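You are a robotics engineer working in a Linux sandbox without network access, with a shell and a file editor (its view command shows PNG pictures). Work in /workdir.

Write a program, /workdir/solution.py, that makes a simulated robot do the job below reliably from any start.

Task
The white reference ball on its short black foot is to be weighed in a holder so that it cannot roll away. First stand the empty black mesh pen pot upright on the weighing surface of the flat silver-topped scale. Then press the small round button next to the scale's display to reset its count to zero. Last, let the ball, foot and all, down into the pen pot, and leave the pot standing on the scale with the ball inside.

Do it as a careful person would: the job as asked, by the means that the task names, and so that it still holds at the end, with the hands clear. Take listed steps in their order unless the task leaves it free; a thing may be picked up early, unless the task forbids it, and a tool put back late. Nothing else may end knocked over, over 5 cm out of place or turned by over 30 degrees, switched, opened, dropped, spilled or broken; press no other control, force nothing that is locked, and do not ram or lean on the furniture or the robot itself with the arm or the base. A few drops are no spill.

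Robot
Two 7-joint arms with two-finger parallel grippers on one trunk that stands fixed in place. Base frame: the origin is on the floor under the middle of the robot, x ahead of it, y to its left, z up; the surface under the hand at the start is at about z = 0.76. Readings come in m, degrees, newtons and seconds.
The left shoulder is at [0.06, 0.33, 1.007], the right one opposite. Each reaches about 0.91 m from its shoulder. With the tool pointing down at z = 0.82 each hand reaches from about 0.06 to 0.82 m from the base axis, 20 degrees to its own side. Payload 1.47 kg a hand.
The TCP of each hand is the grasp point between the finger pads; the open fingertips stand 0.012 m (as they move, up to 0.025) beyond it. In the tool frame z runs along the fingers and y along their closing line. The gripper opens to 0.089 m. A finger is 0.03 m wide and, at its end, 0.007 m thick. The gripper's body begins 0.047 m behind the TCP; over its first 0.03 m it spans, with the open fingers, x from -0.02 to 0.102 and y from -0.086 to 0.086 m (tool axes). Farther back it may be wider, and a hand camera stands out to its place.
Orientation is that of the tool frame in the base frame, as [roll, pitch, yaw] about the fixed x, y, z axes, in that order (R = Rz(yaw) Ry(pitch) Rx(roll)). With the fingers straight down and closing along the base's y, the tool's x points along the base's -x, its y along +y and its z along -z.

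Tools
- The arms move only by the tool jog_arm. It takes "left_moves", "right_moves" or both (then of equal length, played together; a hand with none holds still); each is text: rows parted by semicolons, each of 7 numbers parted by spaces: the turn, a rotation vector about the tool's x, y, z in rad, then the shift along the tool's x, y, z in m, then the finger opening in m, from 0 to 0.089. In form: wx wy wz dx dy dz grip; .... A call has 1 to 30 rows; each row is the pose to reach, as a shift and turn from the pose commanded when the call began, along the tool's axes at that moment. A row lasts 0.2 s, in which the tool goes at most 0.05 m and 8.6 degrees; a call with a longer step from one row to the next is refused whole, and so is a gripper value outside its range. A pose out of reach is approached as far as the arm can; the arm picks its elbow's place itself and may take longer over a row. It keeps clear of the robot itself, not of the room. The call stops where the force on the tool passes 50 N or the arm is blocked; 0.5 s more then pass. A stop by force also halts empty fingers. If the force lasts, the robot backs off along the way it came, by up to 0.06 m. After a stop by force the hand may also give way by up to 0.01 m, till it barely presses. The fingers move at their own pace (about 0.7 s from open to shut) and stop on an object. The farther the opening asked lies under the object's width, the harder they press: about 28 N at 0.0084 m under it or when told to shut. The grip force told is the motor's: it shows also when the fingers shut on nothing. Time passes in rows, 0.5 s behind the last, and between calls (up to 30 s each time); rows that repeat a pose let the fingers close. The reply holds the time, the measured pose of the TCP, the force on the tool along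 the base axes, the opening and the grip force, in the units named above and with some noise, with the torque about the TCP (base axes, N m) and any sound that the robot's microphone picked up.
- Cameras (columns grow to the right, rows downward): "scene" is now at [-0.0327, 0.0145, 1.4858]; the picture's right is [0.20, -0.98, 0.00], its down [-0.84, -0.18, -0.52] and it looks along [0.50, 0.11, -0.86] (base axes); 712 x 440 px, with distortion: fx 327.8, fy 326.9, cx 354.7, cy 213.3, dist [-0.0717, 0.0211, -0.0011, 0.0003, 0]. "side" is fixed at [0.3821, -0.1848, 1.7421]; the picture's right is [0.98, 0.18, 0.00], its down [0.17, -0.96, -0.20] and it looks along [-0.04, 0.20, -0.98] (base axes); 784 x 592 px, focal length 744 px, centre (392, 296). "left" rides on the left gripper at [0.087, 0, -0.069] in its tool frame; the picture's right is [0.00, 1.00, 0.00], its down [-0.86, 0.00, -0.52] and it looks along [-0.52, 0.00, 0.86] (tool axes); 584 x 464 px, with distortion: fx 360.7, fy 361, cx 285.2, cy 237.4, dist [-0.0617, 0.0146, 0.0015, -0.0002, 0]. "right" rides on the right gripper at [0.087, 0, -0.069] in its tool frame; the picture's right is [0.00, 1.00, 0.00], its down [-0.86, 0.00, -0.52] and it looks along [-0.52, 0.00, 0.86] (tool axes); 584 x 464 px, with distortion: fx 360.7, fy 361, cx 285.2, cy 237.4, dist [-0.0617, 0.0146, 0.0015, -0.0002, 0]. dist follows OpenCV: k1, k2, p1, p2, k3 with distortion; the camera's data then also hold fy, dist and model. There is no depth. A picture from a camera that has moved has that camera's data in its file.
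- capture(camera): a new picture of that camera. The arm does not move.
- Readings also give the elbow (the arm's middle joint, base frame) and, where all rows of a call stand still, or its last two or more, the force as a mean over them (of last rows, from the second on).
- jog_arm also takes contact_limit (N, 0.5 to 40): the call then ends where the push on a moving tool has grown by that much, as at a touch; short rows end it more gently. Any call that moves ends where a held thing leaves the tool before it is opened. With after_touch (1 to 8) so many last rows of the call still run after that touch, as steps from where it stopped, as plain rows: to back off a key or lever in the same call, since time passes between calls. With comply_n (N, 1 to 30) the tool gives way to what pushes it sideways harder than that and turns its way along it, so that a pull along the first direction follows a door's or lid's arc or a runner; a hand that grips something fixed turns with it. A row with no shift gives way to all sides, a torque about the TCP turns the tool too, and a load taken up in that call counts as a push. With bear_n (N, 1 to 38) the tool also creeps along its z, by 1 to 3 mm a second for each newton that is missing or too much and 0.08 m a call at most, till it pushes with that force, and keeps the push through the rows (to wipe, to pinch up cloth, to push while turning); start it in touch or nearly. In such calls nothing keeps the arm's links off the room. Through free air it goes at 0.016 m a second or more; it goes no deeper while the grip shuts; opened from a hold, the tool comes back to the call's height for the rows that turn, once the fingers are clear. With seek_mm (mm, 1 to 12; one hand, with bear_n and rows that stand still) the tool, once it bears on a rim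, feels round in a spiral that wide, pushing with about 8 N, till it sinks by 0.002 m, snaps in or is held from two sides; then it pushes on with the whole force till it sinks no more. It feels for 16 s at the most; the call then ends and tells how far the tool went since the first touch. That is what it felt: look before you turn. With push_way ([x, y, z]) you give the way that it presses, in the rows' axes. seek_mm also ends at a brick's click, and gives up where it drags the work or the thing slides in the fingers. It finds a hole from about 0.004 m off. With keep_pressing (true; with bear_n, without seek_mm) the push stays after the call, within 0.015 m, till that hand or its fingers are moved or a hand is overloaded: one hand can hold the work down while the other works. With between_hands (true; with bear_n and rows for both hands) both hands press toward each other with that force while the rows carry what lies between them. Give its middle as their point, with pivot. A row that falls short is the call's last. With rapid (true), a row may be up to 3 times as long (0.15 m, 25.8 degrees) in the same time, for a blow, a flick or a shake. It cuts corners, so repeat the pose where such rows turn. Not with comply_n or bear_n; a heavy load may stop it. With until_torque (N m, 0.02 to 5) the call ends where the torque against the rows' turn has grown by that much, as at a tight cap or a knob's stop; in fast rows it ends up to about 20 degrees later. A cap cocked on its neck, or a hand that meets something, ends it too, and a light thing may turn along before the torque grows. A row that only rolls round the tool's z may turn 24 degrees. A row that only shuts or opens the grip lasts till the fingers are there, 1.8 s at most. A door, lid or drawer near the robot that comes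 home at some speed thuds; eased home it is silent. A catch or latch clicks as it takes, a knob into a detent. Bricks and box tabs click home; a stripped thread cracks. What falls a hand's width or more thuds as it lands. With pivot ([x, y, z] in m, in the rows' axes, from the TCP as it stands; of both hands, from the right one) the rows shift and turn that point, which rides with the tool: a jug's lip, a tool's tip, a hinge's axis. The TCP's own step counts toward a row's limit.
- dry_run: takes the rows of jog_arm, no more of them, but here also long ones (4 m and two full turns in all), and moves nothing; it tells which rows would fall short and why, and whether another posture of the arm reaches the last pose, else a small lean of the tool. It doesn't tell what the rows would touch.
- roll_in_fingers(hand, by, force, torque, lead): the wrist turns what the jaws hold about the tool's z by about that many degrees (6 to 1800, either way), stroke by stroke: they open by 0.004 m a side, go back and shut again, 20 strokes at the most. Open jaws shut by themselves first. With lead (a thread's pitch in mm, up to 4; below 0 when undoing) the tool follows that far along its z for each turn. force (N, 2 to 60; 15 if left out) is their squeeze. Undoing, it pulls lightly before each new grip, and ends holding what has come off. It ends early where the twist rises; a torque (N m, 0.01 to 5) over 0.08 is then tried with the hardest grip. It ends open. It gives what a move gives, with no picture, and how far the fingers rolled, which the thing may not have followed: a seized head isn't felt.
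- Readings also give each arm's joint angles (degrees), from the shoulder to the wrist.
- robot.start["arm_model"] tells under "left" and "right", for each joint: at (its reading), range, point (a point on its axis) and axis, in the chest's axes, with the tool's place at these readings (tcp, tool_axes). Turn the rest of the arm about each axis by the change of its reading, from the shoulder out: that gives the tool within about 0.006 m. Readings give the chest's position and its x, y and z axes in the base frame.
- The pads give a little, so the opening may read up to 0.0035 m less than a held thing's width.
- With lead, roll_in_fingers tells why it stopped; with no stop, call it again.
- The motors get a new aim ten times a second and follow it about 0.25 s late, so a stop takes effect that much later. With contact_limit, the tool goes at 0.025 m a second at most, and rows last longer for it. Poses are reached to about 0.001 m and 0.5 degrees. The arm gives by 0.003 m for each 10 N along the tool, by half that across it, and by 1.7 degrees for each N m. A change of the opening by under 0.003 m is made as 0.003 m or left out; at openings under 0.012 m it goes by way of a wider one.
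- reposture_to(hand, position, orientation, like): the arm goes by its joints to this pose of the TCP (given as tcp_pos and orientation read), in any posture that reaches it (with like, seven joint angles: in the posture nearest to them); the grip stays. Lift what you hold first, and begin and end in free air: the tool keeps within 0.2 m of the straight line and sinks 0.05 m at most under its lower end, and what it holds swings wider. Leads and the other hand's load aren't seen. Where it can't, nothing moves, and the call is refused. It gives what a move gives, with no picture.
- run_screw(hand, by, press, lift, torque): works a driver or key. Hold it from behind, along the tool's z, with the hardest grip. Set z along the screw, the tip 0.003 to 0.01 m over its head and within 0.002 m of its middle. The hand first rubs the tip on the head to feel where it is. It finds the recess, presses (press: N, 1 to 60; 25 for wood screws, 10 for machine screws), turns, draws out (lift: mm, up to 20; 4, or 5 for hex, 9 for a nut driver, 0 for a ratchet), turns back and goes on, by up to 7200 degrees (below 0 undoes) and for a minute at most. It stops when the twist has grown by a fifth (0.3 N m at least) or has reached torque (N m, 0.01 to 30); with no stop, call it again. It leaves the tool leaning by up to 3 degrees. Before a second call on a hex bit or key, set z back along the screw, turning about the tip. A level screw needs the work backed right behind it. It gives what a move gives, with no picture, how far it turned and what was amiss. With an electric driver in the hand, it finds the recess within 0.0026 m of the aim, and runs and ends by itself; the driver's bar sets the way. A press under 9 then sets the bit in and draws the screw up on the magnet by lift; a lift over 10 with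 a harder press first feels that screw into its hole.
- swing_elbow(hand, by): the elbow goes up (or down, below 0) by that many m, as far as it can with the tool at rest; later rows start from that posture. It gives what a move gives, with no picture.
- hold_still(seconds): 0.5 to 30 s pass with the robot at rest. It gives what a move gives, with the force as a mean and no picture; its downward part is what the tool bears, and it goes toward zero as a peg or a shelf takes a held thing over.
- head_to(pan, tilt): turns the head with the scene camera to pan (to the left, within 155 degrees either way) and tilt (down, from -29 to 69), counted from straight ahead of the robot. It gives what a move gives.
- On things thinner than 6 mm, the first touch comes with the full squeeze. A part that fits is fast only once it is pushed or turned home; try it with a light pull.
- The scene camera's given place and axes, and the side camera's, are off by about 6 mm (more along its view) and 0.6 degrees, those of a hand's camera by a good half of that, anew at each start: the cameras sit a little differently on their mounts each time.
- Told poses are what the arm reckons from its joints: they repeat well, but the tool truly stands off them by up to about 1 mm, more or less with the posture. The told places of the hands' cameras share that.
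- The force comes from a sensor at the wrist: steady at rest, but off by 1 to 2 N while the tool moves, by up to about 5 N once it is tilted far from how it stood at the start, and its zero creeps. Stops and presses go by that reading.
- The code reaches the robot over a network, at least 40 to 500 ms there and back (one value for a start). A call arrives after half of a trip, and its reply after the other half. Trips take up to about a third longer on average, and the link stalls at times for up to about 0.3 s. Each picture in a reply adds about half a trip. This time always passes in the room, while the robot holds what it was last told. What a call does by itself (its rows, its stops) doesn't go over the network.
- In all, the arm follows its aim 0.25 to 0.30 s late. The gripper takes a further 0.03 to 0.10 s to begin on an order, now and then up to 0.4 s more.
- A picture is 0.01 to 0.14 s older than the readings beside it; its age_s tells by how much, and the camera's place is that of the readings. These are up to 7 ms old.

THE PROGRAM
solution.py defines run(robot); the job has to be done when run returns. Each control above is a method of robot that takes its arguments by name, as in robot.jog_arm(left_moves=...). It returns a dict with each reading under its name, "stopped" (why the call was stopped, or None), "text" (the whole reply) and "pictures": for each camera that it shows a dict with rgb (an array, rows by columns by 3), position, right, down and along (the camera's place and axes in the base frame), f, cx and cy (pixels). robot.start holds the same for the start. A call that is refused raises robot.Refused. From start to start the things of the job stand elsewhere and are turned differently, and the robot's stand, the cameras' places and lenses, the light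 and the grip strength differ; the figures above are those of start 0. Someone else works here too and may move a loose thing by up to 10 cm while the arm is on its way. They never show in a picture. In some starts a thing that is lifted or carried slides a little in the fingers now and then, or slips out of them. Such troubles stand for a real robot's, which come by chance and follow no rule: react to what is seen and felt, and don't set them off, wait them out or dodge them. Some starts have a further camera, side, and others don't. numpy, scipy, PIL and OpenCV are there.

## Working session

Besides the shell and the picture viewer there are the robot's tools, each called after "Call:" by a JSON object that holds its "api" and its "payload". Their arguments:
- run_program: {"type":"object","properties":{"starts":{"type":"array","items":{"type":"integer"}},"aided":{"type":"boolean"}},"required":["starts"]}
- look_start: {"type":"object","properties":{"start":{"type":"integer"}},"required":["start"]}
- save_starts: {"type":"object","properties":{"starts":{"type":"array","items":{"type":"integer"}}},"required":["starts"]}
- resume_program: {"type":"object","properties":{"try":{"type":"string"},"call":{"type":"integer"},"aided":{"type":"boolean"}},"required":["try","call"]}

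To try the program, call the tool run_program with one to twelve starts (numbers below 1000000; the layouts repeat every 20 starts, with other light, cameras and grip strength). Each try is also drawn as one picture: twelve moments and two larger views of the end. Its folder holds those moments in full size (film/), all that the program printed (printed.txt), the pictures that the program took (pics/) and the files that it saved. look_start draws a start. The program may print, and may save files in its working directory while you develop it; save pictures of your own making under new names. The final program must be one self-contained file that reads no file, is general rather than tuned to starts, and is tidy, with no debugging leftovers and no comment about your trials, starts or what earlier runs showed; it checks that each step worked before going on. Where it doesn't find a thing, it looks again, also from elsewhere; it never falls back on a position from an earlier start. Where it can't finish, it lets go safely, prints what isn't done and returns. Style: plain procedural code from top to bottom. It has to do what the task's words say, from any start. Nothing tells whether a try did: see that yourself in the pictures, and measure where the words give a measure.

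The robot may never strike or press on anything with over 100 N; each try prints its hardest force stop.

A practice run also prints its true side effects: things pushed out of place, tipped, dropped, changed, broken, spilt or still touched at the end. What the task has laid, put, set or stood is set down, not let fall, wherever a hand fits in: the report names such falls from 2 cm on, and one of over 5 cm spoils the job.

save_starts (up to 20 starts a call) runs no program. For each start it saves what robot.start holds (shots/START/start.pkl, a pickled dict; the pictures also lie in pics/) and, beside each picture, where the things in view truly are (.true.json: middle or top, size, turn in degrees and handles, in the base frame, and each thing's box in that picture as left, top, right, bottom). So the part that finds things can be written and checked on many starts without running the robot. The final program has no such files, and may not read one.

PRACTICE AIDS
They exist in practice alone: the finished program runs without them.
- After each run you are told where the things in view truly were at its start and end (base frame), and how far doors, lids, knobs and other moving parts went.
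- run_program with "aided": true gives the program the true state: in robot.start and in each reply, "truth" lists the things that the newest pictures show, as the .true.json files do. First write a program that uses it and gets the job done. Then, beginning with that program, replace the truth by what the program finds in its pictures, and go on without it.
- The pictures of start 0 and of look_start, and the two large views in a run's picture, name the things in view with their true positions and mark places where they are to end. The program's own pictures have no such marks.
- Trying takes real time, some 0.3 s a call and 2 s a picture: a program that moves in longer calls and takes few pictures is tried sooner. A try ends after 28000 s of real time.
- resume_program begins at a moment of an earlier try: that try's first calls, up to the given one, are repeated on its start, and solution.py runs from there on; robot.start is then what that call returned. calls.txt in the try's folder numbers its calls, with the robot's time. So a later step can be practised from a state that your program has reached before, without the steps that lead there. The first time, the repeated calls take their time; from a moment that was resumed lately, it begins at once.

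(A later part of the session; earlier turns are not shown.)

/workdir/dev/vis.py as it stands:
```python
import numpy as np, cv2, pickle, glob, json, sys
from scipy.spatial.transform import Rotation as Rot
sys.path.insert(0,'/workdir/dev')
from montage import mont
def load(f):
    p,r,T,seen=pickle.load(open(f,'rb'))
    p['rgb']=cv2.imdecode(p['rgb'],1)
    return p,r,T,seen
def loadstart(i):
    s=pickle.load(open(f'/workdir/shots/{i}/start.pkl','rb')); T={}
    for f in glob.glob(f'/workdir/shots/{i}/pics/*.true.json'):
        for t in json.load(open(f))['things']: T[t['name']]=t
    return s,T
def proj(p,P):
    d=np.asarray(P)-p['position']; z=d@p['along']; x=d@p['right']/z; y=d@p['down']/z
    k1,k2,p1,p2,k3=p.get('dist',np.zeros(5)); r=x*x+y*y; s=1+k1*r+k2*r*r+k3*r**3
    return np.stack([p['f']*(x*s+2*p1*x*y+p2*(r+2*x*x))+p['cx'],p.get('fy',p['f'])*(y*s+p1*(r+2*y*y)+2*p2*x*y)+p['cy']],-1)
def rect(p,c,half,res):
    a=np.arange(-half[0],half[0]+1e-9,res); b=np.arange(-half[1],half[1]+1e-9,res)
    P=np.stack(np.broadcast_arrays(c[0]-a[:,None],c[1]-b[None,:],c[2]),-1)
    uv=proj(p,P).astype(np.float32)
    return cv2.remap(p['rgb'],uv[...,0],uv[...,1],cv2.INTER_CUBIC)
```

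```bash
cd /workdir/dev; cat p0_head.py p1_vision.py p2_search.py
```

```text
"""Stand the pen pot on the scale, zero the scale, and let the reference ball down into the pot.

Things are found by laying their known outlines over the edges in the hand cameras' pictures.
The pose of the pot is its bottom's middle and its axis, that of the ball is the
ball's middle and the way from foot to ball, that of the scale is its top's middle
and the way from its display to its far end: six numbers each, in the base frame.
"""
import cv2
import numpy as np
from scipy.spatial.transform import Rotation

UP = np.array([0.0, 0.0, 1.0])
RANDOM = np.random.default_rng(0)

# Sizes in metres. Places on the scale are (away from the user, to the left, up).
TABLE = 0.76
WORK_MIDDLE, WORK_REACH = (0.48, 0.0), (0.24, 0.55)
SCALE_HALF = np.array([0.110, 0.085])
SCALE_HEIGHT = 0.018
PAN = (0.018, 0.0, 0.0)
BUTTON = (-0.086, -0.055, 0.003)
DISPLAY = (-0.0868, 0.0, 0.0005)
POT_RADIUS = 0.040
POT_HEIGHT = 0.098
BALL_RADIUS = 0.015
BALL_HEIGHT = 0.0445
FOOT_RADIUS = 0.0165

# The robot. The knuckles lie behind the TCP and are too wide to enter the pot.
SIDES = {"left": 1, "right": -1}
DOWN = Rotation.from_euler("xyz", [180, 0, 180], degrees=True)
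WRIST_STOP = np.radians(-55)
OPEN = 0.089
SHUT_TIP = 0.024
KNUCKLES = 0.0225
TRAVEL_HEIGHT = TABLE + 0.19
LOOKOUTS = ((0.36, 0.22, 1.10), (0.47, 0.16, 1.06), (0.32, 0.38, 1.04), (0.29, 0.16, 1.02))


class Unfinished(Exception):
    """The job can't go on; the text says why."""


# ---------------------------------------------------------------- geometry

def unit(vectors):
    return vectors / np.maximum(np.linalg.norm(vectors, axis=-1, keepdims=True), 1e-9)


def dot(a, b):
    return (a * b).sum(-1, keepdims=True)


def angle_between(a, b):
    return float(np.degrees(np.arccos(np.clip(unit(a) @ unit(b), -1, 1))))


def direction(tilt, heading):
    """The unit vector that leans from the vertical by tilt toward heading (degrees)."""
    tilt, heading = np.radians([tilt, heading])
    return np.array([np.sin(tilt) * np.cos(heading), np.sin(tilt) * np.sin(heading), np.cos(tilt)])


def on_scale(scale, place):
    """The point in the base frame of a place on the scale."""
    ahead = unit(scale[..., 3:])
    return scale[..., :3] + place[0] * ahead + place[1] * np.cross(UP, ahead) + place[2] * UP


def outside_scale(scale, points):
    """How far points lie outside the scale's footprint; below 0 within it."""
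    ahead = unit(scale[3:])
    beyond = np.abs((points - scale[:3]) @ np.array([ahead, np.cross(UP, ahead)]).T) - SCALE_HALF
    return np.linalg.norm(np.maximum(beyond, 0), axis=-1) + np.minimum(beyond.max(-1), 0)


# ---------------------------------------------------------------- pictures

def make_view(picture, shift=0.0):
    """A picture with its camera's data, the camera's place corrected by shift."""
    return {"rgb": np.asarray(picture["rgb"], np.float32),
            "eye": np.array(picture["position"], float) + shift,
            "axes": np.array([picture["right"], picture["down"], picture["along"]], float),
            "focal": np.array([picture["f"], picture.get("fy", picture["f"])]),
            "middle": np.array([picture["cx"], picture["cy"]]),
            "dist": picture.get("dist", np.zeros(5)),
            "edges": {}}


def project(view, points):
    local = (points - view["eye"]) @ view["axes"].T
    depth = np.maximum(local[..., 2], 1e-3)
    x, y = local[..., 0] / depth, local[..., 1] / depth
    k1, k2, p1, p2, k3 = view["dist"]
    r = np.minimum(x * x + y * y, 2.5)
    stretch = 1 + r * (k1 + r * (k2 + r * k3))
    lens = np.stack([x * stretch + 2 * p1 * x * y + p2 * (r + 2 * x * x),
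                     y * stretch + 2 * p2 * x * y + p1 * (r + 2 * y * y)], -1)
    return lens * view["focal"] + view["middle"]


def sample(image, pixels):
    pixels = np.clip(pixels, -9, 9999).astype(np.float32)
    return np.concatenate([cv2.remap(image, pixels[first:first + 30000], None, cv2.INTER_LINEAR)
                           for first in range(0, len(pixels), 30000)])


def edges(view, blur):
    """The gradient of the most telling colour channel, evened out so that faint edges count too."""
    if blur not in view["edges"]:
        smooth = cv2.GaussianBlur(view["rgb"], (0, 0), blur)
        slope = np.stack([cv2.Sobel(smooth, -1, 1, 0), cv2.Sobel(smooth, -1, 0, 1)], -1) * (blur / 8)
        size = np.linalg.norm(slope, axis=-1, keepdims=True)
        best = size.argmax(2)[:, :, None]
        view["edges"][blur] = np.take_along_axis(slope / (size + 8), best, 2)[:, :, 0].astype(np.float32)
    return view["edges"][blur]


# ---------------------------------------------------------------- outlines
# An outline takes a view and many poses and gives curves as (points, a point on the
# inner side, shade, weight). The shade is 1 where the inner side is the darker one,
# -1 where it is the brighter one and 0 where it may be either.

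def arc(middle, first, second, radius, start, end, pieces):
    angles = np.radians(np.linspace(start, end, pieces + 1))[None, :, None]
    return middle[:, None] + radius * (np.cos(angles) * first[:, None] + np.sin(angles) * second[:, None])


def line(start, end, pieces):
    return np.linspace(start, end, pieces + 1, axis=1)


def facing(view, point, axis):
    """Unit vectors across an axis, toward the camera and sideways, and whether it looks from above."""
    side = unit(np.cross(axis, view["eye"] - point) + 1e-9)
    return np.cross(side, axis), side, dot(view["eye"] - point, axis) > 0


def finger_outline(view, shifts):
    """The open fingers in the tool frame, as seen by a camera that sits off its place by shifts."""
    borders = [((-0.014, 0, -0.018), (-0.014, 0, 0.008), 12), ((-0.010, 0, 0.0115), (0.010, 0, 0.0115), 8),
               ((0.015, 0.003, 0.0117), (0.015, 0.0065, 0.0117), 4),
               ((0.015, 0.0075, 0.010), (0.015, 0.0075, -0.001), 6),
               ((0.015, 0.0086, -0.006), (0.015, 0.0086, -0.020), 8)]
    curves = []
    for mirror in (np.array([1, 1, 1]), np.array([1, -1, 1])):
        pad = np.array([0, view["opening"] / 2, 0]) * mirror - shifts
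        curves += [(line(pad + start * mirror, pad + end * mirror, pieces),
                    pad + (0.005, 0.002, -0.005) * mirror, 1, 1) for start, end, pieces in borders]
    return curves


def scale_outline(view, poses):
    middle, ahead = poses[:, :3], unit(poses[:, 3:])
    left = np.cross(UP, ahead)
    length, width, corner = 0.1096, 0.084, 0.020
    display, button = on_scale(poses, DISPLAY), on_scale(poses, BUTTON)
    curves = [(arc(button, ahead, left, 0.0085, 0, 360, 10), button, 0, 1)]
    for sign in (-1, 1):
        for centre, out, along, pieces, shade in (
                (middle, length * ahead, (width - corner) * left, 8, 0),
                (middle, width * left, (length - corner) * ahead, 10, 0),
                (display, 0.012 * ahead, 0.028 * left, 7, -1),
                (display, 0.030 * left, 0.010 * ahead, 5, -1)):
            curves.append((line(centre + sign * out - along, centre + sign * out + along, pieces), centre, shade, 1))
        for other in (-1, 1):
            pivot = on_scale(poses, (sign * (length - corner), other * (width - corner), 0))
            curves.append((arc(pivot, sign * ahead, other * left, corner, 0, 90, 3), middle, 0, 1))
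    return curves


def pot_outline(view, poses):
    """The dark bands round the pot's foot and rim, and its two flanks."""
    bottom, axis = poses[:, :3], unit(poses[:, 3:])
    curves = []
    for low, high, pieces in ((0.002, 0.009, 9), (0.0905, 0.097, 12)):
        near, side, from_above = facing(view, bottom + high * axis, axis)
        nearer = bottom + axis * np.where(from_above, high, low)
        farther = bottom + axis * np.where(from_above, low, high)
        curves += [(arc(nearer, near, side, 0.039, 100, 260, pieces), nearer, 1, 1),
                   (arc(farther, near, side, 0.0383, 105, 255, pieces), farther, -1, 1),
                   (arc(nearer, near, side, 0.040, -70, 70, pieces * 2 // 3), nearer, -1, 1),
                   (arc(farther, near, side, 0.041, -80, 80, pieces), farther, 1, 1)]
    inward = np.clip(POT_RADIUS / np.maximum(dot(view["eye"] - bottom, near), 1e-6), 0, 1)
    for sign in (-1, 1):
        flank = bottom + 0.0397 * (inward * near + sign * np.sqrt(1 - inward ** 2) * side)
        curves.append((line(flank + 0.01 * axis, flank + 0.088 * axis, 7), bottom + 0.05 * axis, 1, 1))
    return curves


def sphere_outline(view, poses):
    """The ball alone, light on a darker ground."""
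    ray = unit(poses[:, :3] - view["eye"])
    across = unit(np.cross(ray, view["axes"][1]))
    return [(arc(poses[:, :3], across, np.cross(ray, across), BALL_RADIUS, 0, 360, 24), poses[:, :3], -1, 1)]


def foot_frame(view, poses):
    """The middle of the ball's foot and its axis, followed by how it faces the camera."""
    axis = unit(poses[:, 3:])
    foot = poses[:, :3] - (BALL_HEIGHT - 0.003) * axis
    return (foot, axis) + facing(view, foot, axis)


def foot_outline(view, poses):
    """The near side of the ball's foot, which shows plainly even between the fingers."""
    foot, axis, near, side, from_above = foot_frame(view, poses)
    return [(arc(foot - axis * np.where(from_above, 0.0025, -0.0025), near, side, FOOT_RADIUS, -90, 90, 9), foot, 1, 1)]


def ball_shading(view, poses):
    """1 where the picture is light at the ball's place and dark grey at its foot's, down to 0 where it isn't."""
    foot, _, near, side, _ = foot_frame(view, poses)
    light = arc(poses[:, :3], view["axes"][:1], view["axes"][1:2], 0.008, 0, 270, 3)
    light = sample(view["rgb"], project(view, light)).min((1, 2))
    dark = np.median(sample(view["rgb"], project(view, arc(foot, near, side, 0.0135, -70, 70, 2))), axis=1)
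    return np.clip((light - dark.mean(1) - 15) / 40, 0, 1) * np.clip((55 - np.ptp(dark, axis=1)) / 20, 0, 1)


def in_line(view, points, middle, normal, radius):
    """Which pieces of a curve lie on a line of sight that meets a disc."""
    rays, offset = (points[:, 1:] + points[:, :-1]) / 2 - view["eye"], (middle - view["eye"])[:, None]
    hits = rays * dot(offset, normal[:, None]) / (dot(rays, normal[:, None]) + 1e-9)
    return np.linalg.norm(hits - offset, axis=-1) < radius


def ball_outline(view, poses):
    """The ball, its foot and its stem, less what they hide of each other.

    The ball's own edge weighs little against the table, which may come out just as white.
    """
    middle = poses[:, :3]
    foot, axis, near, side, from_above = foot_frame(view, poses)
    face = foot + axis * np.where(from_above, 0.0025, -0.0025)
    parts = foot_outline(view, poses) + [(arc(face, near, side, FOOT_RADIUS, 90, 270, 9), foot, 1, 1)]
    for out in (side, -side):
        stem, flank = foot + 0.004 * out, foot + FOOT_RADIUS * out
        parts += [(line(stem + 0.006 * axis, stem + 0.026 * axis, 4), foot + 0.015 * axis, 0, 2),
                  (line(flank - 0.001 * axis, flank + 0.001 * axis, 2), foot, 1, 2)]
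    weights = [weight * ~(from_above & in_line(view, points, middle, middle - view["eye"], BALL_RADIUS))
               for points, _, _, weight in parts]
    parts += sphere_outline(view, poses)
    weights.append(np.where(in_line(view, parts[-1][0], face, axis, FOOT_RADIUS), 1.5 * from_above, 0.6))
    share = (ball_shading(view, poses) / np.hstack(weights).mean(1))[:, None]
    return [part[:3] + (share * weight,) for part, weight in zip(parts, weights)]


# ---------------------------------------------------------------- fitting

def support(views, outline, poses, blur):
    """For each pose, how well the pictures' edges bear out the outline: about 0 to 0.8."""
    total = np.zeros(len(poses))
    for view in views:
        for first in range(0, len(poses), 2000):
            pieces = []
            for points, inner, shade, weight in outline(view, poses[first:first + 2000]):
                pixels = project(view, points)
                middles = (pixels[:, 1:] + pixels[:, :-1]) / 2
                along = unit(np.diff(pixels, axis=1))
                out = along[..., ::-1] * (1, -1)
                out *= np.sign(dot(middles - project(view, inner)[:, None], out))
                slope = sample(edges(view, blur), middles)
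                across = dot(slope, out)[..., 0]
                pieces.append(weight * ((shade * across if shade else abs(across)) - abs(dot(slope, along)[..., 0])))
            total[first:first + 2000] += np.hstack(pieces).mean(1)
    return total / len(views)


def refine(views, outline, pose, spread, blurs=(3.0, 1.2)):
    """Climb from pose to the best fit nearby, trying poses about spread away; gives (support, pose)."""
    spread = np.array(spread, float)
    for blur in blurs:
        middle, scatter = pose, np.diag(spread ** 2)
        for _ in range(2 * np.count_nonzero(spread) + 2):
            tries = RANDOM.multivariate_normal(middle, scatter, 32 * np.count_nonzero(spread))
            tries[0] = pose
            supports = support(views, outline, tries, blur)
            elite = tries[np.argsort(-supports)[:len(tries) // 6]]
            scatter = 0.3 * scatter + 0.55 * (elite - middle).T @ (elite - middle) / len(elite)
            pose, middle = elite[0], elite.mean(0)
        spread = spread / 2.5
    return supports.max(), pose


def camera_shift(picture, position, rotation, opening):
    """How far a hand's camera sits off its told place (tool frame), from where it sees the open fingers."""
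    view = make_view(picture)
    view.update(eye=rotation.inv().apply(view["eye"] - position), axes=rotation.inv().apply(view["axes"]),
                opening=opening)
    return max((refine([view], finger_outline, np.zeros(3), [0.005] * 3, (6.0, 3.0, 1.2)) for _ in range(3)),
               key=lambda found: found[0])


# ---------------------------------------------------------------- searching a picture
# outline, in_hand: how the thing shows on the table and between the fingers.
# step: the search grid's width. faint, plain: the support that it needs where it is expected, and elsewhere.
# tilts: how it may rest after a fall. rings: (place on its axis, radius) of its surface.
# holds: (place on its axis, how far beyond the TCP) where it may be gripped, best first.
# hovers: how far off the hand looks before it grips. tip: how far the fingers then reach past the TCP.
# opening, squeeze: the fingers' opening before the grip and for it. slack: how far it may slide in the grip.

THINGS = {
    "scale": {"outline": scale_outline, "step": 0.008, "faint": 0.30, "plain": 0.36},
    "pot": {"outline": pot_outline, "in_hand": pot_outline, "step": 0.003, "faint": 0.12, "plain": 0.15,
            "tilts": (15,), "rings": ((0, POT_RADIUS), (POT_HEIGHT / 2, POT_RADIUS), (POT_HEIGHT, POT_RADIUS)),
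            "holds": ((POT_HEIGHT - 0.030, 0), (POT_HEIGHT - 0.015, 0)), "hovers": (0.09, 0.06), "tip": 0.015,
            "opening": OPEN, "squeeze": 0.068, "width": 0.079, "slack": 0.006},
    "ball": {"outline": ball_outline, "in_hand": foot_outline, "step": 0.004, "faint": 0.22, "plain": 0.28,
             "tilts": (65, 92, 118), "rings": ((-BALL_HEIGHT, FOOT_RADIUS), (-0.005, 0.0145), (0.005, 0.0145)),
             "holds": ((0, 0.0155), (0, 0.018)), "hovers": (0.065, 0.035), "tip": 0.0225,
             "opening": 0.05, "squeeze": 0.027, "width": 0.0295, "slack": 0.003},
}


def surface_points(name, poses, pieces):
    origin, axis = poses[:, :3], unit(poses[:, 3:])
    side = unit(np.cross(axis, UP) + (1e-6, 0, 0))
    return np.hstack([arc(origin + along * axis, side, np.cross(axis, side), radius, 0, 360, pieces)
                      for along, radius in THINGS[name]["rings"]])


def settle(name, poses, scale):
    """The poses, raised or lowered till the thing rests on the table or on the scale."""
    if name == "scale":
        return np.c_[poses[:, :2], np.full(len(poses), TABLE + SCALE_HEIGHT), poses[:, 3:]]
    points = surface_points(name, poses, 4 if name == "ball" else 12)
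    floor = TABLE + SCALE_HEIGHT * (outside_scale(scale, points) < 0)
    return np.c_[poses[:, :3] + UP * (floor - points[..., 2]).max(1, keepdims=True), poses[:, 3:]]


def in_picture(view, points):
    pixels = project(view, points)
    return np.all((pixels > 5) & (pixels < np.array(view["rgb"].shape[1::-1]) - 5), axis=-1)


def candidates(views, name, scale, spots, any_way):
    """The poses of a thing at spots: as it is meant to stand, or else any way it may have come to rest."""
    if name == "scale":
        postures = [(90, heading) for heading in (range(0, 360, 6) if any_way else range(-18, 19, 6))]
    elif any_way:
        postures = [(tilt, heading) for tilt in THINGS[name]["tilts"] for heading in range(0, 360, 15)]
        near_edge = spots[np.abs(outside_scale(scale, spots)) < 0.045]
    else:
        postures = [(0, 0)]
    found = [np.zeros((0, 6))]
    for tilt, heading in postures:
        places = near_edge if 0 < tilt < 85 or tilt > 95 else spots
        if len(places):
            poses = settle(name, np.c_[places, np.tile(direction(tilt, heading), (len(places), 1))], scale)
            if name == "ball":
                poses = poses[np.max([ball_shading(view, poses) for view in views], axis=0) > 0.3]
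            found.append(poses)
    return np.vstack(found)


def search(views, name, scale, middle, reach, any_way=False):
    """The best fit of a thing within reach (x, y) of middle; gives (support, pose)."""
    outline, step = THINGS[name]["outline"], THINGS[name]["step"]
    x, y = np.meshgrid(*(m + np.arange(-r, r + step / 2, step) for m, r in zip(middle, np.ones(2) * reach)))
    spots = np.c_[x.ravel(), y.ravel(), np.full(x.size, TABLE + 0.03)]
    poses = candidates(views, name, scale, spots[np.any([in_picture(view, spots) for view in views], axis=0)], any_way)
    if not len(poses):
        return 0.0, None
    distance = min(np.linalg.norm(poses[:, :3].mean(0) - view["eye"]) for view in views)
    blur = max(round(1.2 * step * views[0]["focal"][0] / distance) / 2, 1.5)
    poses = poses[np.argsort(-support(views, outline, poses, blur))]
    if name == "scale":
        spread = (step, step, 0, 0.04, 0.04, 0)
    elif any_way:
        spread = (step, step, step * (len(views) > 1), 0.08, 0.08, 0.08)
    else:
        spread = (step, step, 0, 0, 0, 0)
    fits = []
    while len(poses) and len(fits) < 5:
        fits.append(refine(views, outline, poses[0], spread, (blur, 1.2)))
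        poses = poses[np.linalg.norm((poses - poses[0]) * (1, 1, 1, 0.03, 0.03, 0.03), axis=1) > 0.015]
    fit, pose = max(fits, key=lambda found: found[0])
    return fit, np.r_[pose[:3], unit(pose[3:])]


def pot_shows_ball(view, pot):
    """Whether a picture from above shows the ball, standing or lying, anywhere on the pot's floor."""
    across = np.arange(-0.03, 0.03, 0.0015)
    places = np.stack(np.meshgrid(across, across, (BALL_RADIUS + 0.002, BALL_HEIGHT + 0.002)), -1).reshape(-1, 3)
    places = places[np.linalg.norm(places[:, :2], axis=1) < 0.03]
    return support([view], sphere_outline, pot[:3] + places, 2.0).max() > 0.5


def display_shows_zero(view, scale):
    """Whether the display's writing is as short as "0 g"; it is centred, so more digits widen it."""
    along, across = np.meshgrid(np.arange(-8, 8.1, 0.5), np.arange(-25, 25.1, 0.5), indexing="ij")
    points = on_scale(scale, (DISPLAY[0] + along[..., None] / 1000, across[..., None] / 1000, DISPLAY[2]))
    grey = sample(view["rgb"], project(view, points)).mean(2)
    ink = np.percentile(grey, 80) - grey.min(0)
    written = across[0][ink > 0.45 * ink.max()]
    return bool(ink.max() > 50 and -17 < written.min() < -9 and 9 < written.max() < 17)
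```

```bash
cd /workdir/dev; cat p3_motion.py p4_steps.py; cat p9_dev.py x_drop.py
```

```text
# ---------------------------------------------------------------- moving the hands
# A hand's pose is six numbers too: its TCP, its lean from straight down (x and y of a
# rotation vector) and its yaw, which is counted so that it never crosses the wrist's stop.

def orientation(poses):
    return Rotation.from_rotvec(poses[..., 3:] * (1, 1, 0)) * Rotation.from_rotvec(poses[..., 3:] * UP) * DOWN


def make_pose(position, rotation):
    back = -rotation.apply(UP)
    lean = unit(np.cross(UP, back)) * np.arccos(np.clip(back[..., 2:], -1, 1))
    yaw = (Rotation.from_rotvec(lean).inv() * rotation * DOWN.inv()).as_rotvec()[..., 2:]
    return np.concatenate([position, lean[..., :2], (yaw - WRIST_STOP) % (2 * np.pi) + WRIST_STOP], -1)


def pointing_down(position):
    return np.r_[position, 0, 0, 0]


def shifted(pose, by):
    return np.r_[pose[:3] + by, pose[3:]]


def at_height(pose, height):
    return shifted(pose, (height - pose[2]) * UP)


def backed_off(pose, distance):
    return shifted(pose, -distance * orientation(pose).apply(UP))


def hand_pose(job, hand):
    rotation = Rotation.from_euler("xyz", job["reading"][hand + "_orientation"], degrees=True)
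    return make_pose(np.array(job["reading"][hand + "_tcp_pos"]), rotation)


def rows_through(job, hand, poses):
    """The argument of jog_arm or dry_run that takes a hand through poses."""
    start = hand_pose(job, hand)
    to_tool = orientation(start).inv()
    turns = (to_tool * orientation(poses)).as_rotvec()
    for turn, before in zip(turns[1:], turns):
        if turn @ before < -1:
            turn -= 2 * np.pi * unit(turn)
    rows = np.c_[turns, to_tool.apply(poses[:, :3] - start[:3]), np.full(len(poses), job["opening"][hand])]
    return {hand + "_moves": ";".join(" ".join(f"{value:.5f}" for value in row) for row in rows)}


def move(job, hand, goal, step=0.04, limit=None):
    """Go straight to goal, or till a touch of limit newtons; True if the hand arrives unhindered."""
    guard = {"contact_limit": limit} if limit else {}
    while True:
        start = hand_pose(job, hand)
        turn = np.linalg.norm(goal[3:5] - start[3:5]) + abs(goal[5] - start[5])
        count = int(max(np.linalg.norm(goal[:3] - start[:3]) / step, np.degrees(turn) / 7.5)) + 1
        poses = np.linspace(start, goal, count + 1)[1:23]
        job["reading"] = job["robot"].jog_arm(**rows_through(job, hand, poses), **guard)
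        miss = hand_pose(job, hand) - poses[-1]
        if job["reading"]["stopped"] or np.linalg.norm(miss[:3]) > 0.005 or np.linalg.norm(miss[3:]) > 0.06:
            return False
        if len(poses) == count:
            return True


def set_fingers(job, hand, opening):
    """Open or shut the fingers with the hand at rest; gives the opening that they reach."""
    job["opening"][hand] = opening
    job["reading"] = job["robot"].jog_arm(**rows_through(job, hand, np.array([hand_pose(job, hand)] * 2)))
    return job["reading"][hand + "_grip_width"]


def over_the_top(start, goal, height):
    """The stops of a way that rises to height, crosses and sinks to goal."""
    return [at_height(start, max(start[2], height)), at_height(goal, max(goal[2], height)), goal]


def follow(job, hand, stops, step=0.04):
    for stop in stops:
        if np.abs(stop - hand_pose(job, hand))[:3].max() > 0.0015 or np.abs(stop - hand_pose(job, hand)).max() > 0.02:
            if not move(job, hand, stop, step):
                return False
    return True


def travel(job, hand, goal):
    """Take the empty hand to goal, above whatever stands on the table."""
    return follow(job, hand, over_the_top(hand_pose(job, hand), goal, TRAVEL_HEIGHT))


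def reachable(job, hand, stops):
    stops = [hand_pose(job, hand)] + stops
    poses = np.vstack([np.linspace(start, end, 8)[1:] for start, end in zip(stops, stops[1:])])
    return "short" not in job["robot"].dry_run(**rows_through(job, hand, poses))["text"]


# ---------------------------------------------------------------- planning

def hand_points(name):
    """Points over the fingers, knuckles, body and wrist of a hand that is opened for a thing (tool frame)."""
    pad, tip = THINGS[name]["opening"] / 2, THINGS[name]["tip"]
    boxes = (((-0.015, 0.015, 3), (pad, pad + 0.008, 2), (tip - 0.035, tip, 3)),
             ((-0.015, 0.015, 3), (pad, pad + 0.023, 2), (-0.047, tip - 0.035, 3)),
             ((-0.020, 0.102, 7), (0, pad + 0.042, 5), (-0.077, -0.047, 2)),
             ((-0.050, 0.102, 6), (0, 0.055, 3), (-0.250, -0.090, 5)))
    half = np.vstack([np.stack(np.meshgrid(*(np.linspace(*span) for span in box)), -1).reshape(-1, 3)
                      for box in boxes])
    return np.vstack([half, half * (1, -1, 1)])


def clearance(job, poses, points):
    """For each pose of a hand, how far points that ride with it stay off the table, the scale and the pot."""
    points = poses[:, None, :3] + points @ orientation(poses).as_matrix().transpose(0, 2, 1)
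    height = points[..., 2] - TABLE
    gaps = [height, np.maximum(outside_scale(job["scale"], points), height - SCALE_HEIGHT)]
    if job["pot"] is not None:
        offset, axis = points - job["pot"][:3], job["pot"][3:]
        gaps.append(np.maximum(np.linalg.norm(np.cross(offset, axis), axis=-1) - POT_RADIUS,
                               np.abs(offset @ axis - POT_HEIGHT / 2) - POT_HEIGHT / 2))
    return np.min(gaps, axis=(0, 2))


def turn_between(axis, other):
    return Rotation.from_rotvec(unit(np.cross(axis, other)) * np.radians(angle_between(axis, other)))


def plan_grasp(job, hand, name):
    """A clear and reachable grip across the thing's axis, with the tool as near to that axis as may be.

    A positive slant has the camera on top once the thing is upright, which leaves more room below.
    """
    thing, origin, axis = THINGS[name], job[name][:3], job[name][3:]
    hold, spin, slant = (part.ravel() for part in np.meshgrid(range(2), range(0, 360, 15), range(-40, 76, 5)))
    spin = spin + np.degrees(np.arctan2(axis[1], axis[0]))
    along, beyond = np.array(thing["holds"])[hold].T[..., None]
    rotations = turn_between(UP, axis) * Rotation.from_euler("ZY", np.c_[spin, slant], degrees=True) * DOWN
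    grasps = make_pose(origin + along * axis - beyond * rotations.apply(UP), rotations)
    lean, yaw = np.degrees(np.linalg.norm(grasps[:, 3:5], axis=1)), np.degrees(grasps[:, 5])
    cost = np.abs(slant) + 1.5 * lean + 0.05 * np.abs(yaw) + 15 * hold
    cost[clearance(job, grasps, hand_points(name)) < 0.002] = np.inf
    for best in np.argsort(cost)[:40]:
        hover = backed_off(grasps[best], thing["hovers"][0])
        way = over_the_top(hand_pose(job, hand), hover, TRAVEL_HEIGHT)[1:] + [grasps[best]]
        if (cost[best] < np.inf
                and clearance(job, np.linspace(hover, grasps[best], 10), hand_points(name)).min() >= 0.002
                and reachable(job, hand, way)):
            return grasps[best]
    return None


def plan_carry(job, hand, name, held, spot):
    """The stops of a low, clear and reachable way that ends with the held thing upright at spot."""
    start = hand_pose(job, hand)
    upright = turn_between(orientation(start).apply(held[3:]), UP) * orientation(start)
    rotations = Rotation.from_euler("z", np.arange(0, 360, 15)[:, None], degrees=True) * upright
    goals = make_pose(spot - rotations.apply(held[:3]), rotations)
    toward_room = unit(np.array([-1, 1.5 * SIDES[hand], 0]))
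    cost = rotations.apply(UP) @ toward_room + 0.1 * np.abs(goals[:, 5] - start[5])
    points = np.vstack([hand_points(name), surface_points(name, held[None], 12)[0]])
    for goal in goals[np.argsort(cost)]:
        for height in np.arange(max(start[2], goal[2]), TRAVEL_HEIGHT + 0.06, 0.015):
            stops = over_the_top(start, goal, height)
            way = np.vstack([np.linspace(stops[0], stops[1], 20), np.linspace(stops[1], goal, 5)])
            if clearance(job, way, points).min() > 0.004:
                if reachable(job, hand, stops):
                    return stops
                break
    return None


# ---------------------------------------------------------------- looking

def look(job, hand):
    picture = job["robot"].capture(camera=hand)["pictures"][hand]
    return make_view(picture, orientation(hand_pose(job, hand)).apply(job["shift"][hand]))


def to_lookout(job, hand):
    job["opening"][hand] = OPEN
    travel(job, hand, pointing_down(np.multiply(LOOKOUTS[job["lookout"]], (1, SIDES[hand], 1))))


def calibrate(job):
    """Learn from the open fingers in its picture how each hand's camera sits on its mount."""
    for hand in SIDES:
        to_lookout(job, hand)
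    for hand in SIDES:
        opening, pose = set_fingers(job, hand, OPEN), hand_pose(job, hand)
        picture = job["robot"].capture(camera=hand)["pictures"][hand]
        fit, shift = camera_shift(picture, pose[:3], orientation(pose), opening)
        job["shift"][hand] = shift * (fit > 0.35)


def survey(job, lookout):
    """Take both hands up to a pair of lookouts, the lower hand first, and look over the table."""
    job["lookout"] = lookout
    for hand in sorted(SIDES, key=lambda hand: hand_pose(job, hand)[2]):
        to_lookout(job, hand)
    job["views"] = [look(job, hand) for hand in SIDES]


def find(job, name):
    """Search the whole table for a thing, from one pair of lookouts after the other."""
    for lookout in np.roll(range(len(LOOKOUTS)), -job["misses"][name]):
        if lookout != job["lookout"]:
            survey(job, lookout)
        for any_way in (False, True):
            fit, pose = max((search([view], name, job["scale"], WORK_MIDDLE, WORK_REACH, any_way)
                             for view in job["views"]), key=lambda found: found[0])
            if fit >= THINGS[name]["plain"]:
                job[name] = search(job["views"], name, None, pose, 0.008, any_way)[1] if name == "scale" else pose
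                return
    raise Unfinished(f"the {name} is nowhere to be seen")


def confirm(job, view, name, within):
    """Whether a thing is seen within so far of where it was last; if so, its place is brought up to date."""
    spread = (0.004, 0.004, 0, 0, 0, 0)
    fit, pose = refine([view], THINGS[name]["outline"], job[name], spread, (5.0, 1.2))
    if fit < THINGS[name]["faint"] or np.linalg.norm(pose[:3] - job[name][:3]) > within:
        return False
    job[name] = pose
    return True


def stands_upright(pose):
    return angle_between(pose[3:], UP) < 4


def inspect(job, hand, name):
    """Look at a thing from two sides to learn how it stands or lies; True if both pictures show it."""
    thing, views = THINGS[name], []
    for side in (0.045, -0.045):
        offset = (0.04 * (job["misses"][name] % 3 - 1), side * SIDES[hand], 0)
        travel(job, hand, at_height(pointing_down(job[name][:3] + offset), TRAVEL_HEIGHT + 0.01))
        views.append(look(job, hand))
    fit, pose = search(views, name, job["scale"], job[name], 0.05)
    if fit < 0.4:
        fallen_fit, fallen = search(views, name, job["scale"], job[name], 0.045, any_way=True)
        if fallen_fit > max(fit + 0.05, 0.35) and angle_between(fallen[3:], UP) > min(thing["tilts"]) / 2.5:
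            fit, pose = fallen_fit, fallen
    if fit < thing["faint"] or min(support([view], thing["outline"], pose[None], 1.2)[0] for view in views) < fit / 2:
        return False
    rested = settle(name, pose[None], job["scale"])[0]
    job[name] = rested if abs(rested[2] - pose[2]) < 0.006 else pose
    return True


def depth_in_hand(job, hand, name, held):
    """How much farther along the fingers than held (its pose in the tool frame) a thing is seen to be."""
    pose, depths = hand_pose(job, hand), np.arange(-0.008, 0.04, 0.0005)
    rotation = orientation(pose)
    poses = np.c_[pose[:3] + rotation.apply(held[:3] + depths[:, None] * UP),
                  np.tile(rotation.apply(held[3:]), (len(depths), 1))]
    return depths[support([look(job, hand)], THINGS[name]["in_hand"], poses, 2.0).argmax()]


# ---------------------------------------------------------------- handling

def nearer_hand(job, point):
    return "left" if np.cross(job["scale"][3:], point[:3] - job["scale"][:3])[2] > 0 else "right"


def holds(job, hand, name):
    width, force = job["reading"][hand + "_grip_width"], job["reading"][hand + "_gripper_force"]
    return force > 5 and abs(width - THINGS[name]["width"]) < 0.004


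def let_go(job, hand, name):
    """Open the fingers round a thing and draw the hand back along them."""
    set_fingers(job, hand, THINGS[name]["opening"])
    job["held"] = None
    move(job, hand, backed_off(hand_pose(job, hand), 0.06), 0.02)


def set_down(job, hand, name):
    """Lower what the hand holds till it is felt to rest, and let go of it."""
    if holds(job, hand, name):
        move(job, hand, at_height(hand_pose(job, hand), TABLE + 0.02), 0.003, limit=3)
    let_go(job, hand, name)


def grip(job, hand, name):
    """Close the hand on a thing; gives the thing's pose in the tool frame, or None if it isn't gripped."""
    thing = THINGS[name]
    wanted = inspect(job, hand, name) and not (name == "pot" and pot_on_pan(job))
    grasp = plan_grasp(job, hand, name) if wanted else None
    if grasp is None:
        job["misses"][name] += 1
        if job["misses"][name] == 2 * len(LOOKOUTS):
            raise Unfinished(f"the {name} is nowhere that a hand can take it")
        return None
    job["misses"][name] = 0
    offset = shifted(grasp, -job[name][:3])
    job["opening"][hand] = thing["opening"]
    for distance, way in zip(thing["hovers"], (travel, move)):
        arrived = way(job, hand, backed_off(shifted(offset, job[name][:3]), distance))
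        if not (arrived and confirm(job, look(job, hand), name, 0.004)):
            return None
    grasp = shifted(offset, job[name][:3])
    move(job, hand, backed_off(grasp, thing["hovers"][-1] - 0.003))
    if move(job, hand, grasp, 0.01, limit=4):
        set_fingers(job, hand, thing["squeeze"])
    if not holds(job, hand, name):
        let_go(job, hand, name)
        return None
    job["held"] = hand, name
    to_tool = orientation(hand_pose(job, hand)).inv()
    return np.r_[to_tool.apply(job[name][:3] - hand_pose(job, hand)[:3]), to_tool.apply(job[name][3:])]


def bring_beside_scale(job, hand, name):
    """Pick a thing up and bring it, upright and low, next to the pan; gives its pose in the tool frame.

    A thing that has slid, or that can't be held along its axis, is stood there for a new grip; this
    gives None, as does any other mishap.
    """
    held = grip(job, hand, name)
    if held is None:
        return None
    depth = depth_in_hand(job, hand, name, held)
    job[name] = None
    spot = on_scale(job["scale"], (PAN[0], SIDES[hand] * (SCALE_HALF[1] + 0.065), 0.012 - THINGS[name]["rings"][0][0]))
    stops = plan_carry(job, hand, name, held, spot)
    if stops and follow(job, hand, stops, 0.02) and holds(job, hand, name):
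        if stands_upright(-held) and depth_in_hand(job, hand, name, held) - depth < THINGS[name]["slack"]:
            return held
    set_down(job, hand, name)
    return None


# ---------------------------------------------------------------- the job's steps

def pot_on_pan(job):
    return stands_upright(job["pot"]) and np.linalg.norm(job["pot"][:3] - on_scale(job["scale"], PAN)) < 0.025


def stand_pot(job):
    hand = nearer_hand(job, job["pot"])
    held = bring_beside_scale(job, hand, "pot")
    if held is None:
        return
    job["zeroed"] = False
    beside, watcher = hand_pose(job, hand), "left" if hand == "right" else "right"
    if confirm(job, look(job, watcher), "scale", 0.008):
        over_pan = at_height(shifted(beside, on_scale(job["scale"], PAN) - beside[:3]), beside[2])
        if not (move(job, hand, over_pan, 0.02, limit=3) and confirm(job, look(job, watcher), "scale", 0.012)):
            move(job, hand, beside, 0.02, limit=4)
    set_down(job, hand, "pot")


def sees_zero(job):
    """Read the display from several places, since a lamp's reflection may hide it."""
    for hand, offset in (("left", (0, 0.17, 0.2)), ("left", (-0.06, 0.22, 0.18)), ("right", (0, -0.2, 0.2))):
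        travel(job, hand, pointing_down(on_scale(job["scale"], np.add(DISPLAY, offset))))
        view = look(job, hand)
        if confirm(job, view, "scale", 0.02) and display_shows_zero(view, job["scale"]):
            return True
        to_lookout(job, hand)
    return False


def zero_scale(job):
    hand = nearer_hand(job, on_scale(job["scale"], BUTTON))
    job["opening"][hand] = 0
    travel(job, hand, pointing_down(on_scale(job["scale"], np.add(BUTTON, (-0.02, 0, 0.09)))))
    if not confirm(job, look(job, hand), "scale", 0.008):
        return
    touch = pointing_down(on_scale(job["scale"], BUTTON) + SHUT_TIP * UP)
    pressed = (move(job, hand, shifted(touch, 0.01 * UP))
               and not move(job, hand, shifted(touch, -0.01 * UP), 0.002, limit=8))
    to_lookout(job, hand)
    job["zeroed"] = pressed and sees_zero(job)


def lower_ball(job):
    hand = nearer_hand(job, job["ball"])
    held = bring_beside_scale(job, hand, "ball")
    if held is None:
        return
    beside = hand_pose(job, hand)
    rim = job["pot"][2] + POT_HEIGHT
    raised = at_height(beside, rim + 0.018 + BALL_HEIGHT + held[2])
    job["offered"] = True
    if (follow(job, hand, [raised, shifted(raised, (job["pot"][:3] - raised[:3]) * (1, 1, 0))])
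            and confirm(job, look(job, hand), "pot", 0.012)):
        over_pot = np.r_[job["pot"][:2], raised[2:]]
        if follow(job, hand, [over_pot, at_height(over_pot, rim - KNUCKLES + 0.016)], 0.03):
            move(job, hand, at_height(over_pot, rim - KNUCKLES - 0.01), 0.003, limit=2)
            if holds(job, hand, "ball") and hand_pose(job, hand)[2] < rim - KNUCKLES + 0.008:
                move(job, hand, shifted(hand_pose(job, hand), 0.003 * UP))
                set_fingers(job, hand, THINGS["ball"]["width"] + 0.0035)
                job["held"] = None
    move(job, hand, at_height(hand_pose(job, hand), raised[2]), 0.02)
    if job["held"] and holds(job, hand, "ball"):
        follow(job, hand, [raised, beside])
        set_down(job, hand, "ball")
    job["held"] = None


def ball_in_pot(job):
    """Look down into the pot, from two places if need be."""
    for hand, ahead in (("left", 0.04), ("right", 0.01)):
        travel(job, hand, pointing_down(job["pot"][:3] + (ahead, 0, POT_HEIGHT + 0.11)))
        view = look(job, hand)
        to_lookout(job, hand)
        if pot_shows_ball(view, job["pot"]):
            return True
    return False


def do_job(job):
    """Look over the table and take the step that is due, till the ball is seen in the pot."""
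    calibrate(job)
    for _ in range(20):
        survey(job, 0)
        find(job, "scale")
        find(job, "pot")
        job["placed"] = pot_on_pan(job)
        if not job["placed"]:
            stand_pot(job)
        elif job["offered"] and ball_in_pot(job):
            return
        elif not job["zeroed"]:
            zero_scale(job)
        else:
            find(job, "ball")
            lower_ball(job)
    raise Unfinished("a step keeps failing")


def run(robot):
    job = {"robot": robot, "reading": robot.start, "opening": dict.fromkeys(SIDES, OPEN), "shift": {},
           "scale": None, "pot": None, "ball": None, "held": None, "views": [], "lookout": 0,
           "misses": dict.fromkeys(THINGS, 0), "placed": False, "zeroed": False, "offered": False}
    try:
        do_job(job)
        print("Done: the pot stands on the zeroed scale with the ball inside.")
    except (Unfinished, robot.Refused) as reason:
        left_undone = ["standing the pot on the scale"] * (not job["placed"])
        left_undone += ["zeroing the scale"] * (not job["zeroed"]) + ["letting the ball into the pot"]
        print(f"Not done: {', '.join(left_undone)} ({reason}).")
        if job["held"]:
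            set_down(job, *job["held"])
        for hand in SIDES:
            to_lookout(job, hand)


# ================= development wrapper
import pickle, time, inspect as _inspect
np.set_printoptions(precision=4, suppress=True, linewidth=250)
_T = {}; _N = [0]; _JOB = [None]
_NAMES = {"pot": "pen pot", "ball": "reference sphere", "scale": "bench scale"}
def _log(*a):
    with open("log.txt", "a") as f: print("%6.1f" % (_JOB[0]["reading"]["clock"] if _JOB[0] else 0), *a, file=f)
def _truth(r):
    t = r.get("truth")
    if not t: return
    for x in (t["things"] if isinstance(t, dict) else t):
        k = x["name"]
        if k in _T and k in _NAMES.values() and (np.linalg.norm(np.array(x["centre"]) - _T[k]["centre"]) > 0.0015 or x.get("tilt") != _T[k].get("tilt")):
            _log("   TRUTH", k, x["centre"], "tilt", x.get("tilt"))
        _T[k] = x
def _err(name, pose):
    if pose is None or _NAMES[name] not in _T: return ""
    c = pose[:3] + unit(pose[3:]) * {"pot": 0.049, "ball": -0.015, "scale": 0}[name] - UP * 0.009 * (name == "scale")
    return "err %s tilt %.0f/%s" % (((c - _T[_NAMES[name]]["centre"]) * 1000).round(1), angle_between(pose[3:], UP), _T[_NAMES[name]].get("tilt"))
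_look, _move, _search, _refine, _set = look, move, search, refine, set_fingers
def look(job, hand):
    r = job["robot"].capture(camera=hand); p = r["pictures"][hand]; _truth(r); _N[0] += 1
    v = make_view(p, orientation(hand_pose(job, hand)).apply(job["shift"][hand]))
    q = dict(v); q["rgb"] = cv2.imencode(".jpg", p["rgb"], [1, 98])[1]
    who = _inspect.stack()[1].function.strip("<>")
    pickle.dump((q, hand_pose(job, hand), dict(_T), {k: job[k] for k in _NAMES}), open("%02d_%s_%s.pk" % (_N[0], who, hand), "wb"))
    _log("look", _N[0], who, hand)
    return v
def move(job, hand, goal, step=0.04, limit=None):
    _JOB[0] = job
    ok = _move(job, hand, goal, step, limit); r = job["reading"]; p = hand_pose(job, hand)
    _log("move", hand[0], p[:3], np.degrees(p[3:]).round(), "miss", ((p - goal)[:3] * 1000).round(1), "lim", limit, "F", r[hand + "_contact_force"], "w", r[hand + "_grip_width"], "" if ok else "FALSE " + (r["stopped"] or "")[:90])
    return ok
def set_fingers(job, hand, opening):
    w = _set(job, hand, opening); _log("fingers", hand, round(opening, 4), w, job["reading"][hand + "_gripper_force"]); return w
def search(views, name, scale, middle, reach, any_way=False):
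    t = time.time(); fit, pose = _search(views, name, scale, middle, reach, any_way)
    _log("  search", name, len(views), reach, any_way, "fit %.2f" % fit, pose, _err(name, pose), "%.1fs" % (time.time() - t))
    return fit, pose
def refine(views, outline, pose, spread, blurs=(3.0, 1.2)):
    fit, new = _refine(views, outline, pose, spread, blurs)
    who = _inspect.stack()[1].function
    if who == "confirm":
        name = outline.__name__.split("_")[-2]
        _log("  confirm", name, "fit %.2f" % fit, "moved", ((new - pose)[:2] * 1000).round(1), _err(name, new))
    return fit, new
def _wrap(name):
    f = globals()[name]
    def g(*a, **k):
        if name in ("stand_pot", "zero_scale", "lower_ball", "set_down"): _log(">>>", name)
        r = f(*a, **k)
        if name not in ("stand_pot", "zero_scale", "lower_ball", "set_down"): _log("<<<", name, r)
        return r
    globals()[name] = g
for _n in "stand_pot zero_scale lower_ball set_down camera_shift inspect depth_in_hand plan_grasp display_shows_zero ball_in_pot grip".split(): _wrap(_n)

_pc = plan_carry; _D = [0]
def plan_carry(job, hand, name, held, spot):
    if name == "ball" and _D[0] == 0:
        _D[0] = 1
        g = np.random.default_rng(int(abs(job["robot"].start["right_tcp_pos"][0] * 1e4 + job["robot"].start["left_tcp_pos"][1] * 1e4)))
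        p = hand_pose(job, hand); f = g.uniform(0.5, 1.15)
        p = at_height(p, 0.85); move(job, hand, p)
        p[:2] = p[:2] * (1 - f) + f * spot[:2]
        a = g.uniform(-0.5, np.pi + 0.5); p[3:] = 0, 0, a + np.pi / 2 - 0.5
        move(job, hand, p)
        R = orientation(p) * Rotation.from_euler("y", 62, degrees=True)
        q = make_pose(np.r_[p[:2], 0.83], R); move(job, hand, q)
        move(job, hand, at_height(q, 0.79), 0.003, limit=2)
        set_fingers(job, hand, 0.05); move(job, hand, at_height(hand_pose(job, hand), 0.9)); set_fingers(job, hand, 0.025)
        _log("DROPPED")
        return None
    r = _pc(job, hand, name, held, spot); _log("plan_carry", r and [np.r_[x[:3], np.degrees(x[3:])].round(3) for x in r]); return r
```

```bash
cd /workdir; ls; ls -d */ ; ls tries 2>/dev/null | tail -20; cat dev/lg.sh; cat dev/h.py
```

```text
__pycache__
dev
pics
runs
shots
solution.py
start0
tmp
__pycache__/
dev/
pics/
runs/
shots/
start0/
tmp/
#!/bin/bash
# lg.sh dir [from-pattern]
awk -v p="${2:-.}" '$0~p{f=1} f' /workdir/runs/$1/log.txt | grep "TRUTH\|<<< insp\|<<< grip None\|<<< depth\|<<< plan_grasp\|>>>\|confirm\|plan_carry\|FALSE\|search ball 2 0.045\|<<< ball_in\|<<< disp" | cut -c1-${3:-150}
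import sys,os,glob,pickle,time; sys.path.insert(0,'/workdir/dev')
exec(open('/workdir/dev/p0_head.py').read()+open('/workdir/dev/p1_vision.py').read()+open('/workdir/dev/p2_search.py').read())
from vis import load,loadstart,mont
np.set_printoptions(precision=3,suppress=True,linewidth=200)
def rot(r,h): return Rotation.from_euler('xyz',r[h+'_orientation'],degrees=True)
def calib(d,h):
    f=f'{d}/cal2_{h}.npy'
    if not os.path.exists(f):
        p,r,T,_=load(sorted(glob.glob(f'{d}/*survey_{h}.pkl'))[0]); s,x=camera_shift(p,np.array(r[h+'_tcp_pos']),rot(r,h),r[h+'_grip_width']); np.save(f,np.r_[x,s])
    return np.load(f)[:3]
def getview(f):
    p,r,T,seen=load(f); h=f[:-4].split('_')[-1]
    v=make_view(p,0 if h=='scene' else rot(r,h).apply(calib(os.path.dirname(f),h))); v['r']=r
    return v,T
def truepose(T,kind):
    if kind=='scale': t=T['bench scale']; return np.r_[t['centre'][:2],0.778,direction(90,t['yaw']+90)]
    if kind=='pot': t=T['pen pot']; return np.r_[np.array(t['centre'])-[0,0,0.049],0,0,1]
    t=T['reference sphere']; return np.r_[np.array(t['centre'])+[0,0,0.015],0,0,1]
OUT=dict(scale=scale_outline,pot=pot_outline,ball=ball_outline)
def draw(v,outline,P,z=1.0,im=None):
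    if im is None: im=cv2.resize(v['rgb'].astype(np.uint8),None,fx=z,fy=z,interpolation=cv2.INTER_CUBIC)
    for l,c,s,seen in outline(v,np.array([P],float)):
        for u in project(v,l[0]): cv2.circle(im,(int((u[0]+.5)*z),int((u[1]+.5)*z)),1,(255,0,0) if s>0 else (0,200,0),-1)
    return im
DIRS=sorted(glob.glob('/workdir/runs/005_*'))+[f'/workdir/runs/004_start{i}' for i in(0,1,2,5)]
def pk(f):
    v,hp,T,J=pickle.load(open(f,'rb')); v['rgb']=cv2.imdecode(v['rgb'],1).astype(np.float32); v['edges']={}; v['hp']=hp; v['grey']=v['rgb'].mean(2)
    return v,T,J
def crop(v,c,half=0.06,size=300):
    u=project(v,np.array(c,float)); r=half*v['focal'][0]/np.linalg.norm(c-v['eye'])
    M=np.array([[2*r/size,0,u[0]-r],[0,2*r/size,u[1]-r]])
    return cv2.warpAffine(v['rgb'].astype(np.uint8),M,(size,size),flags=cv2.INTER_CUBIC|cv2.WARP_INVERSE_MAP),M
def pks(pat='*',runs='00[78]_*'):
    return sorted(glob.glob(f'/workdir/runs/{runs}/*_{pat}.pk'),key=lambda f:(os.path.dirname(f),int(os.path.basename(f).split('_')[0])))
def short(f): return f.split('/')[-2][4:]+'/'+os.path.basename(f)[:-3]
```

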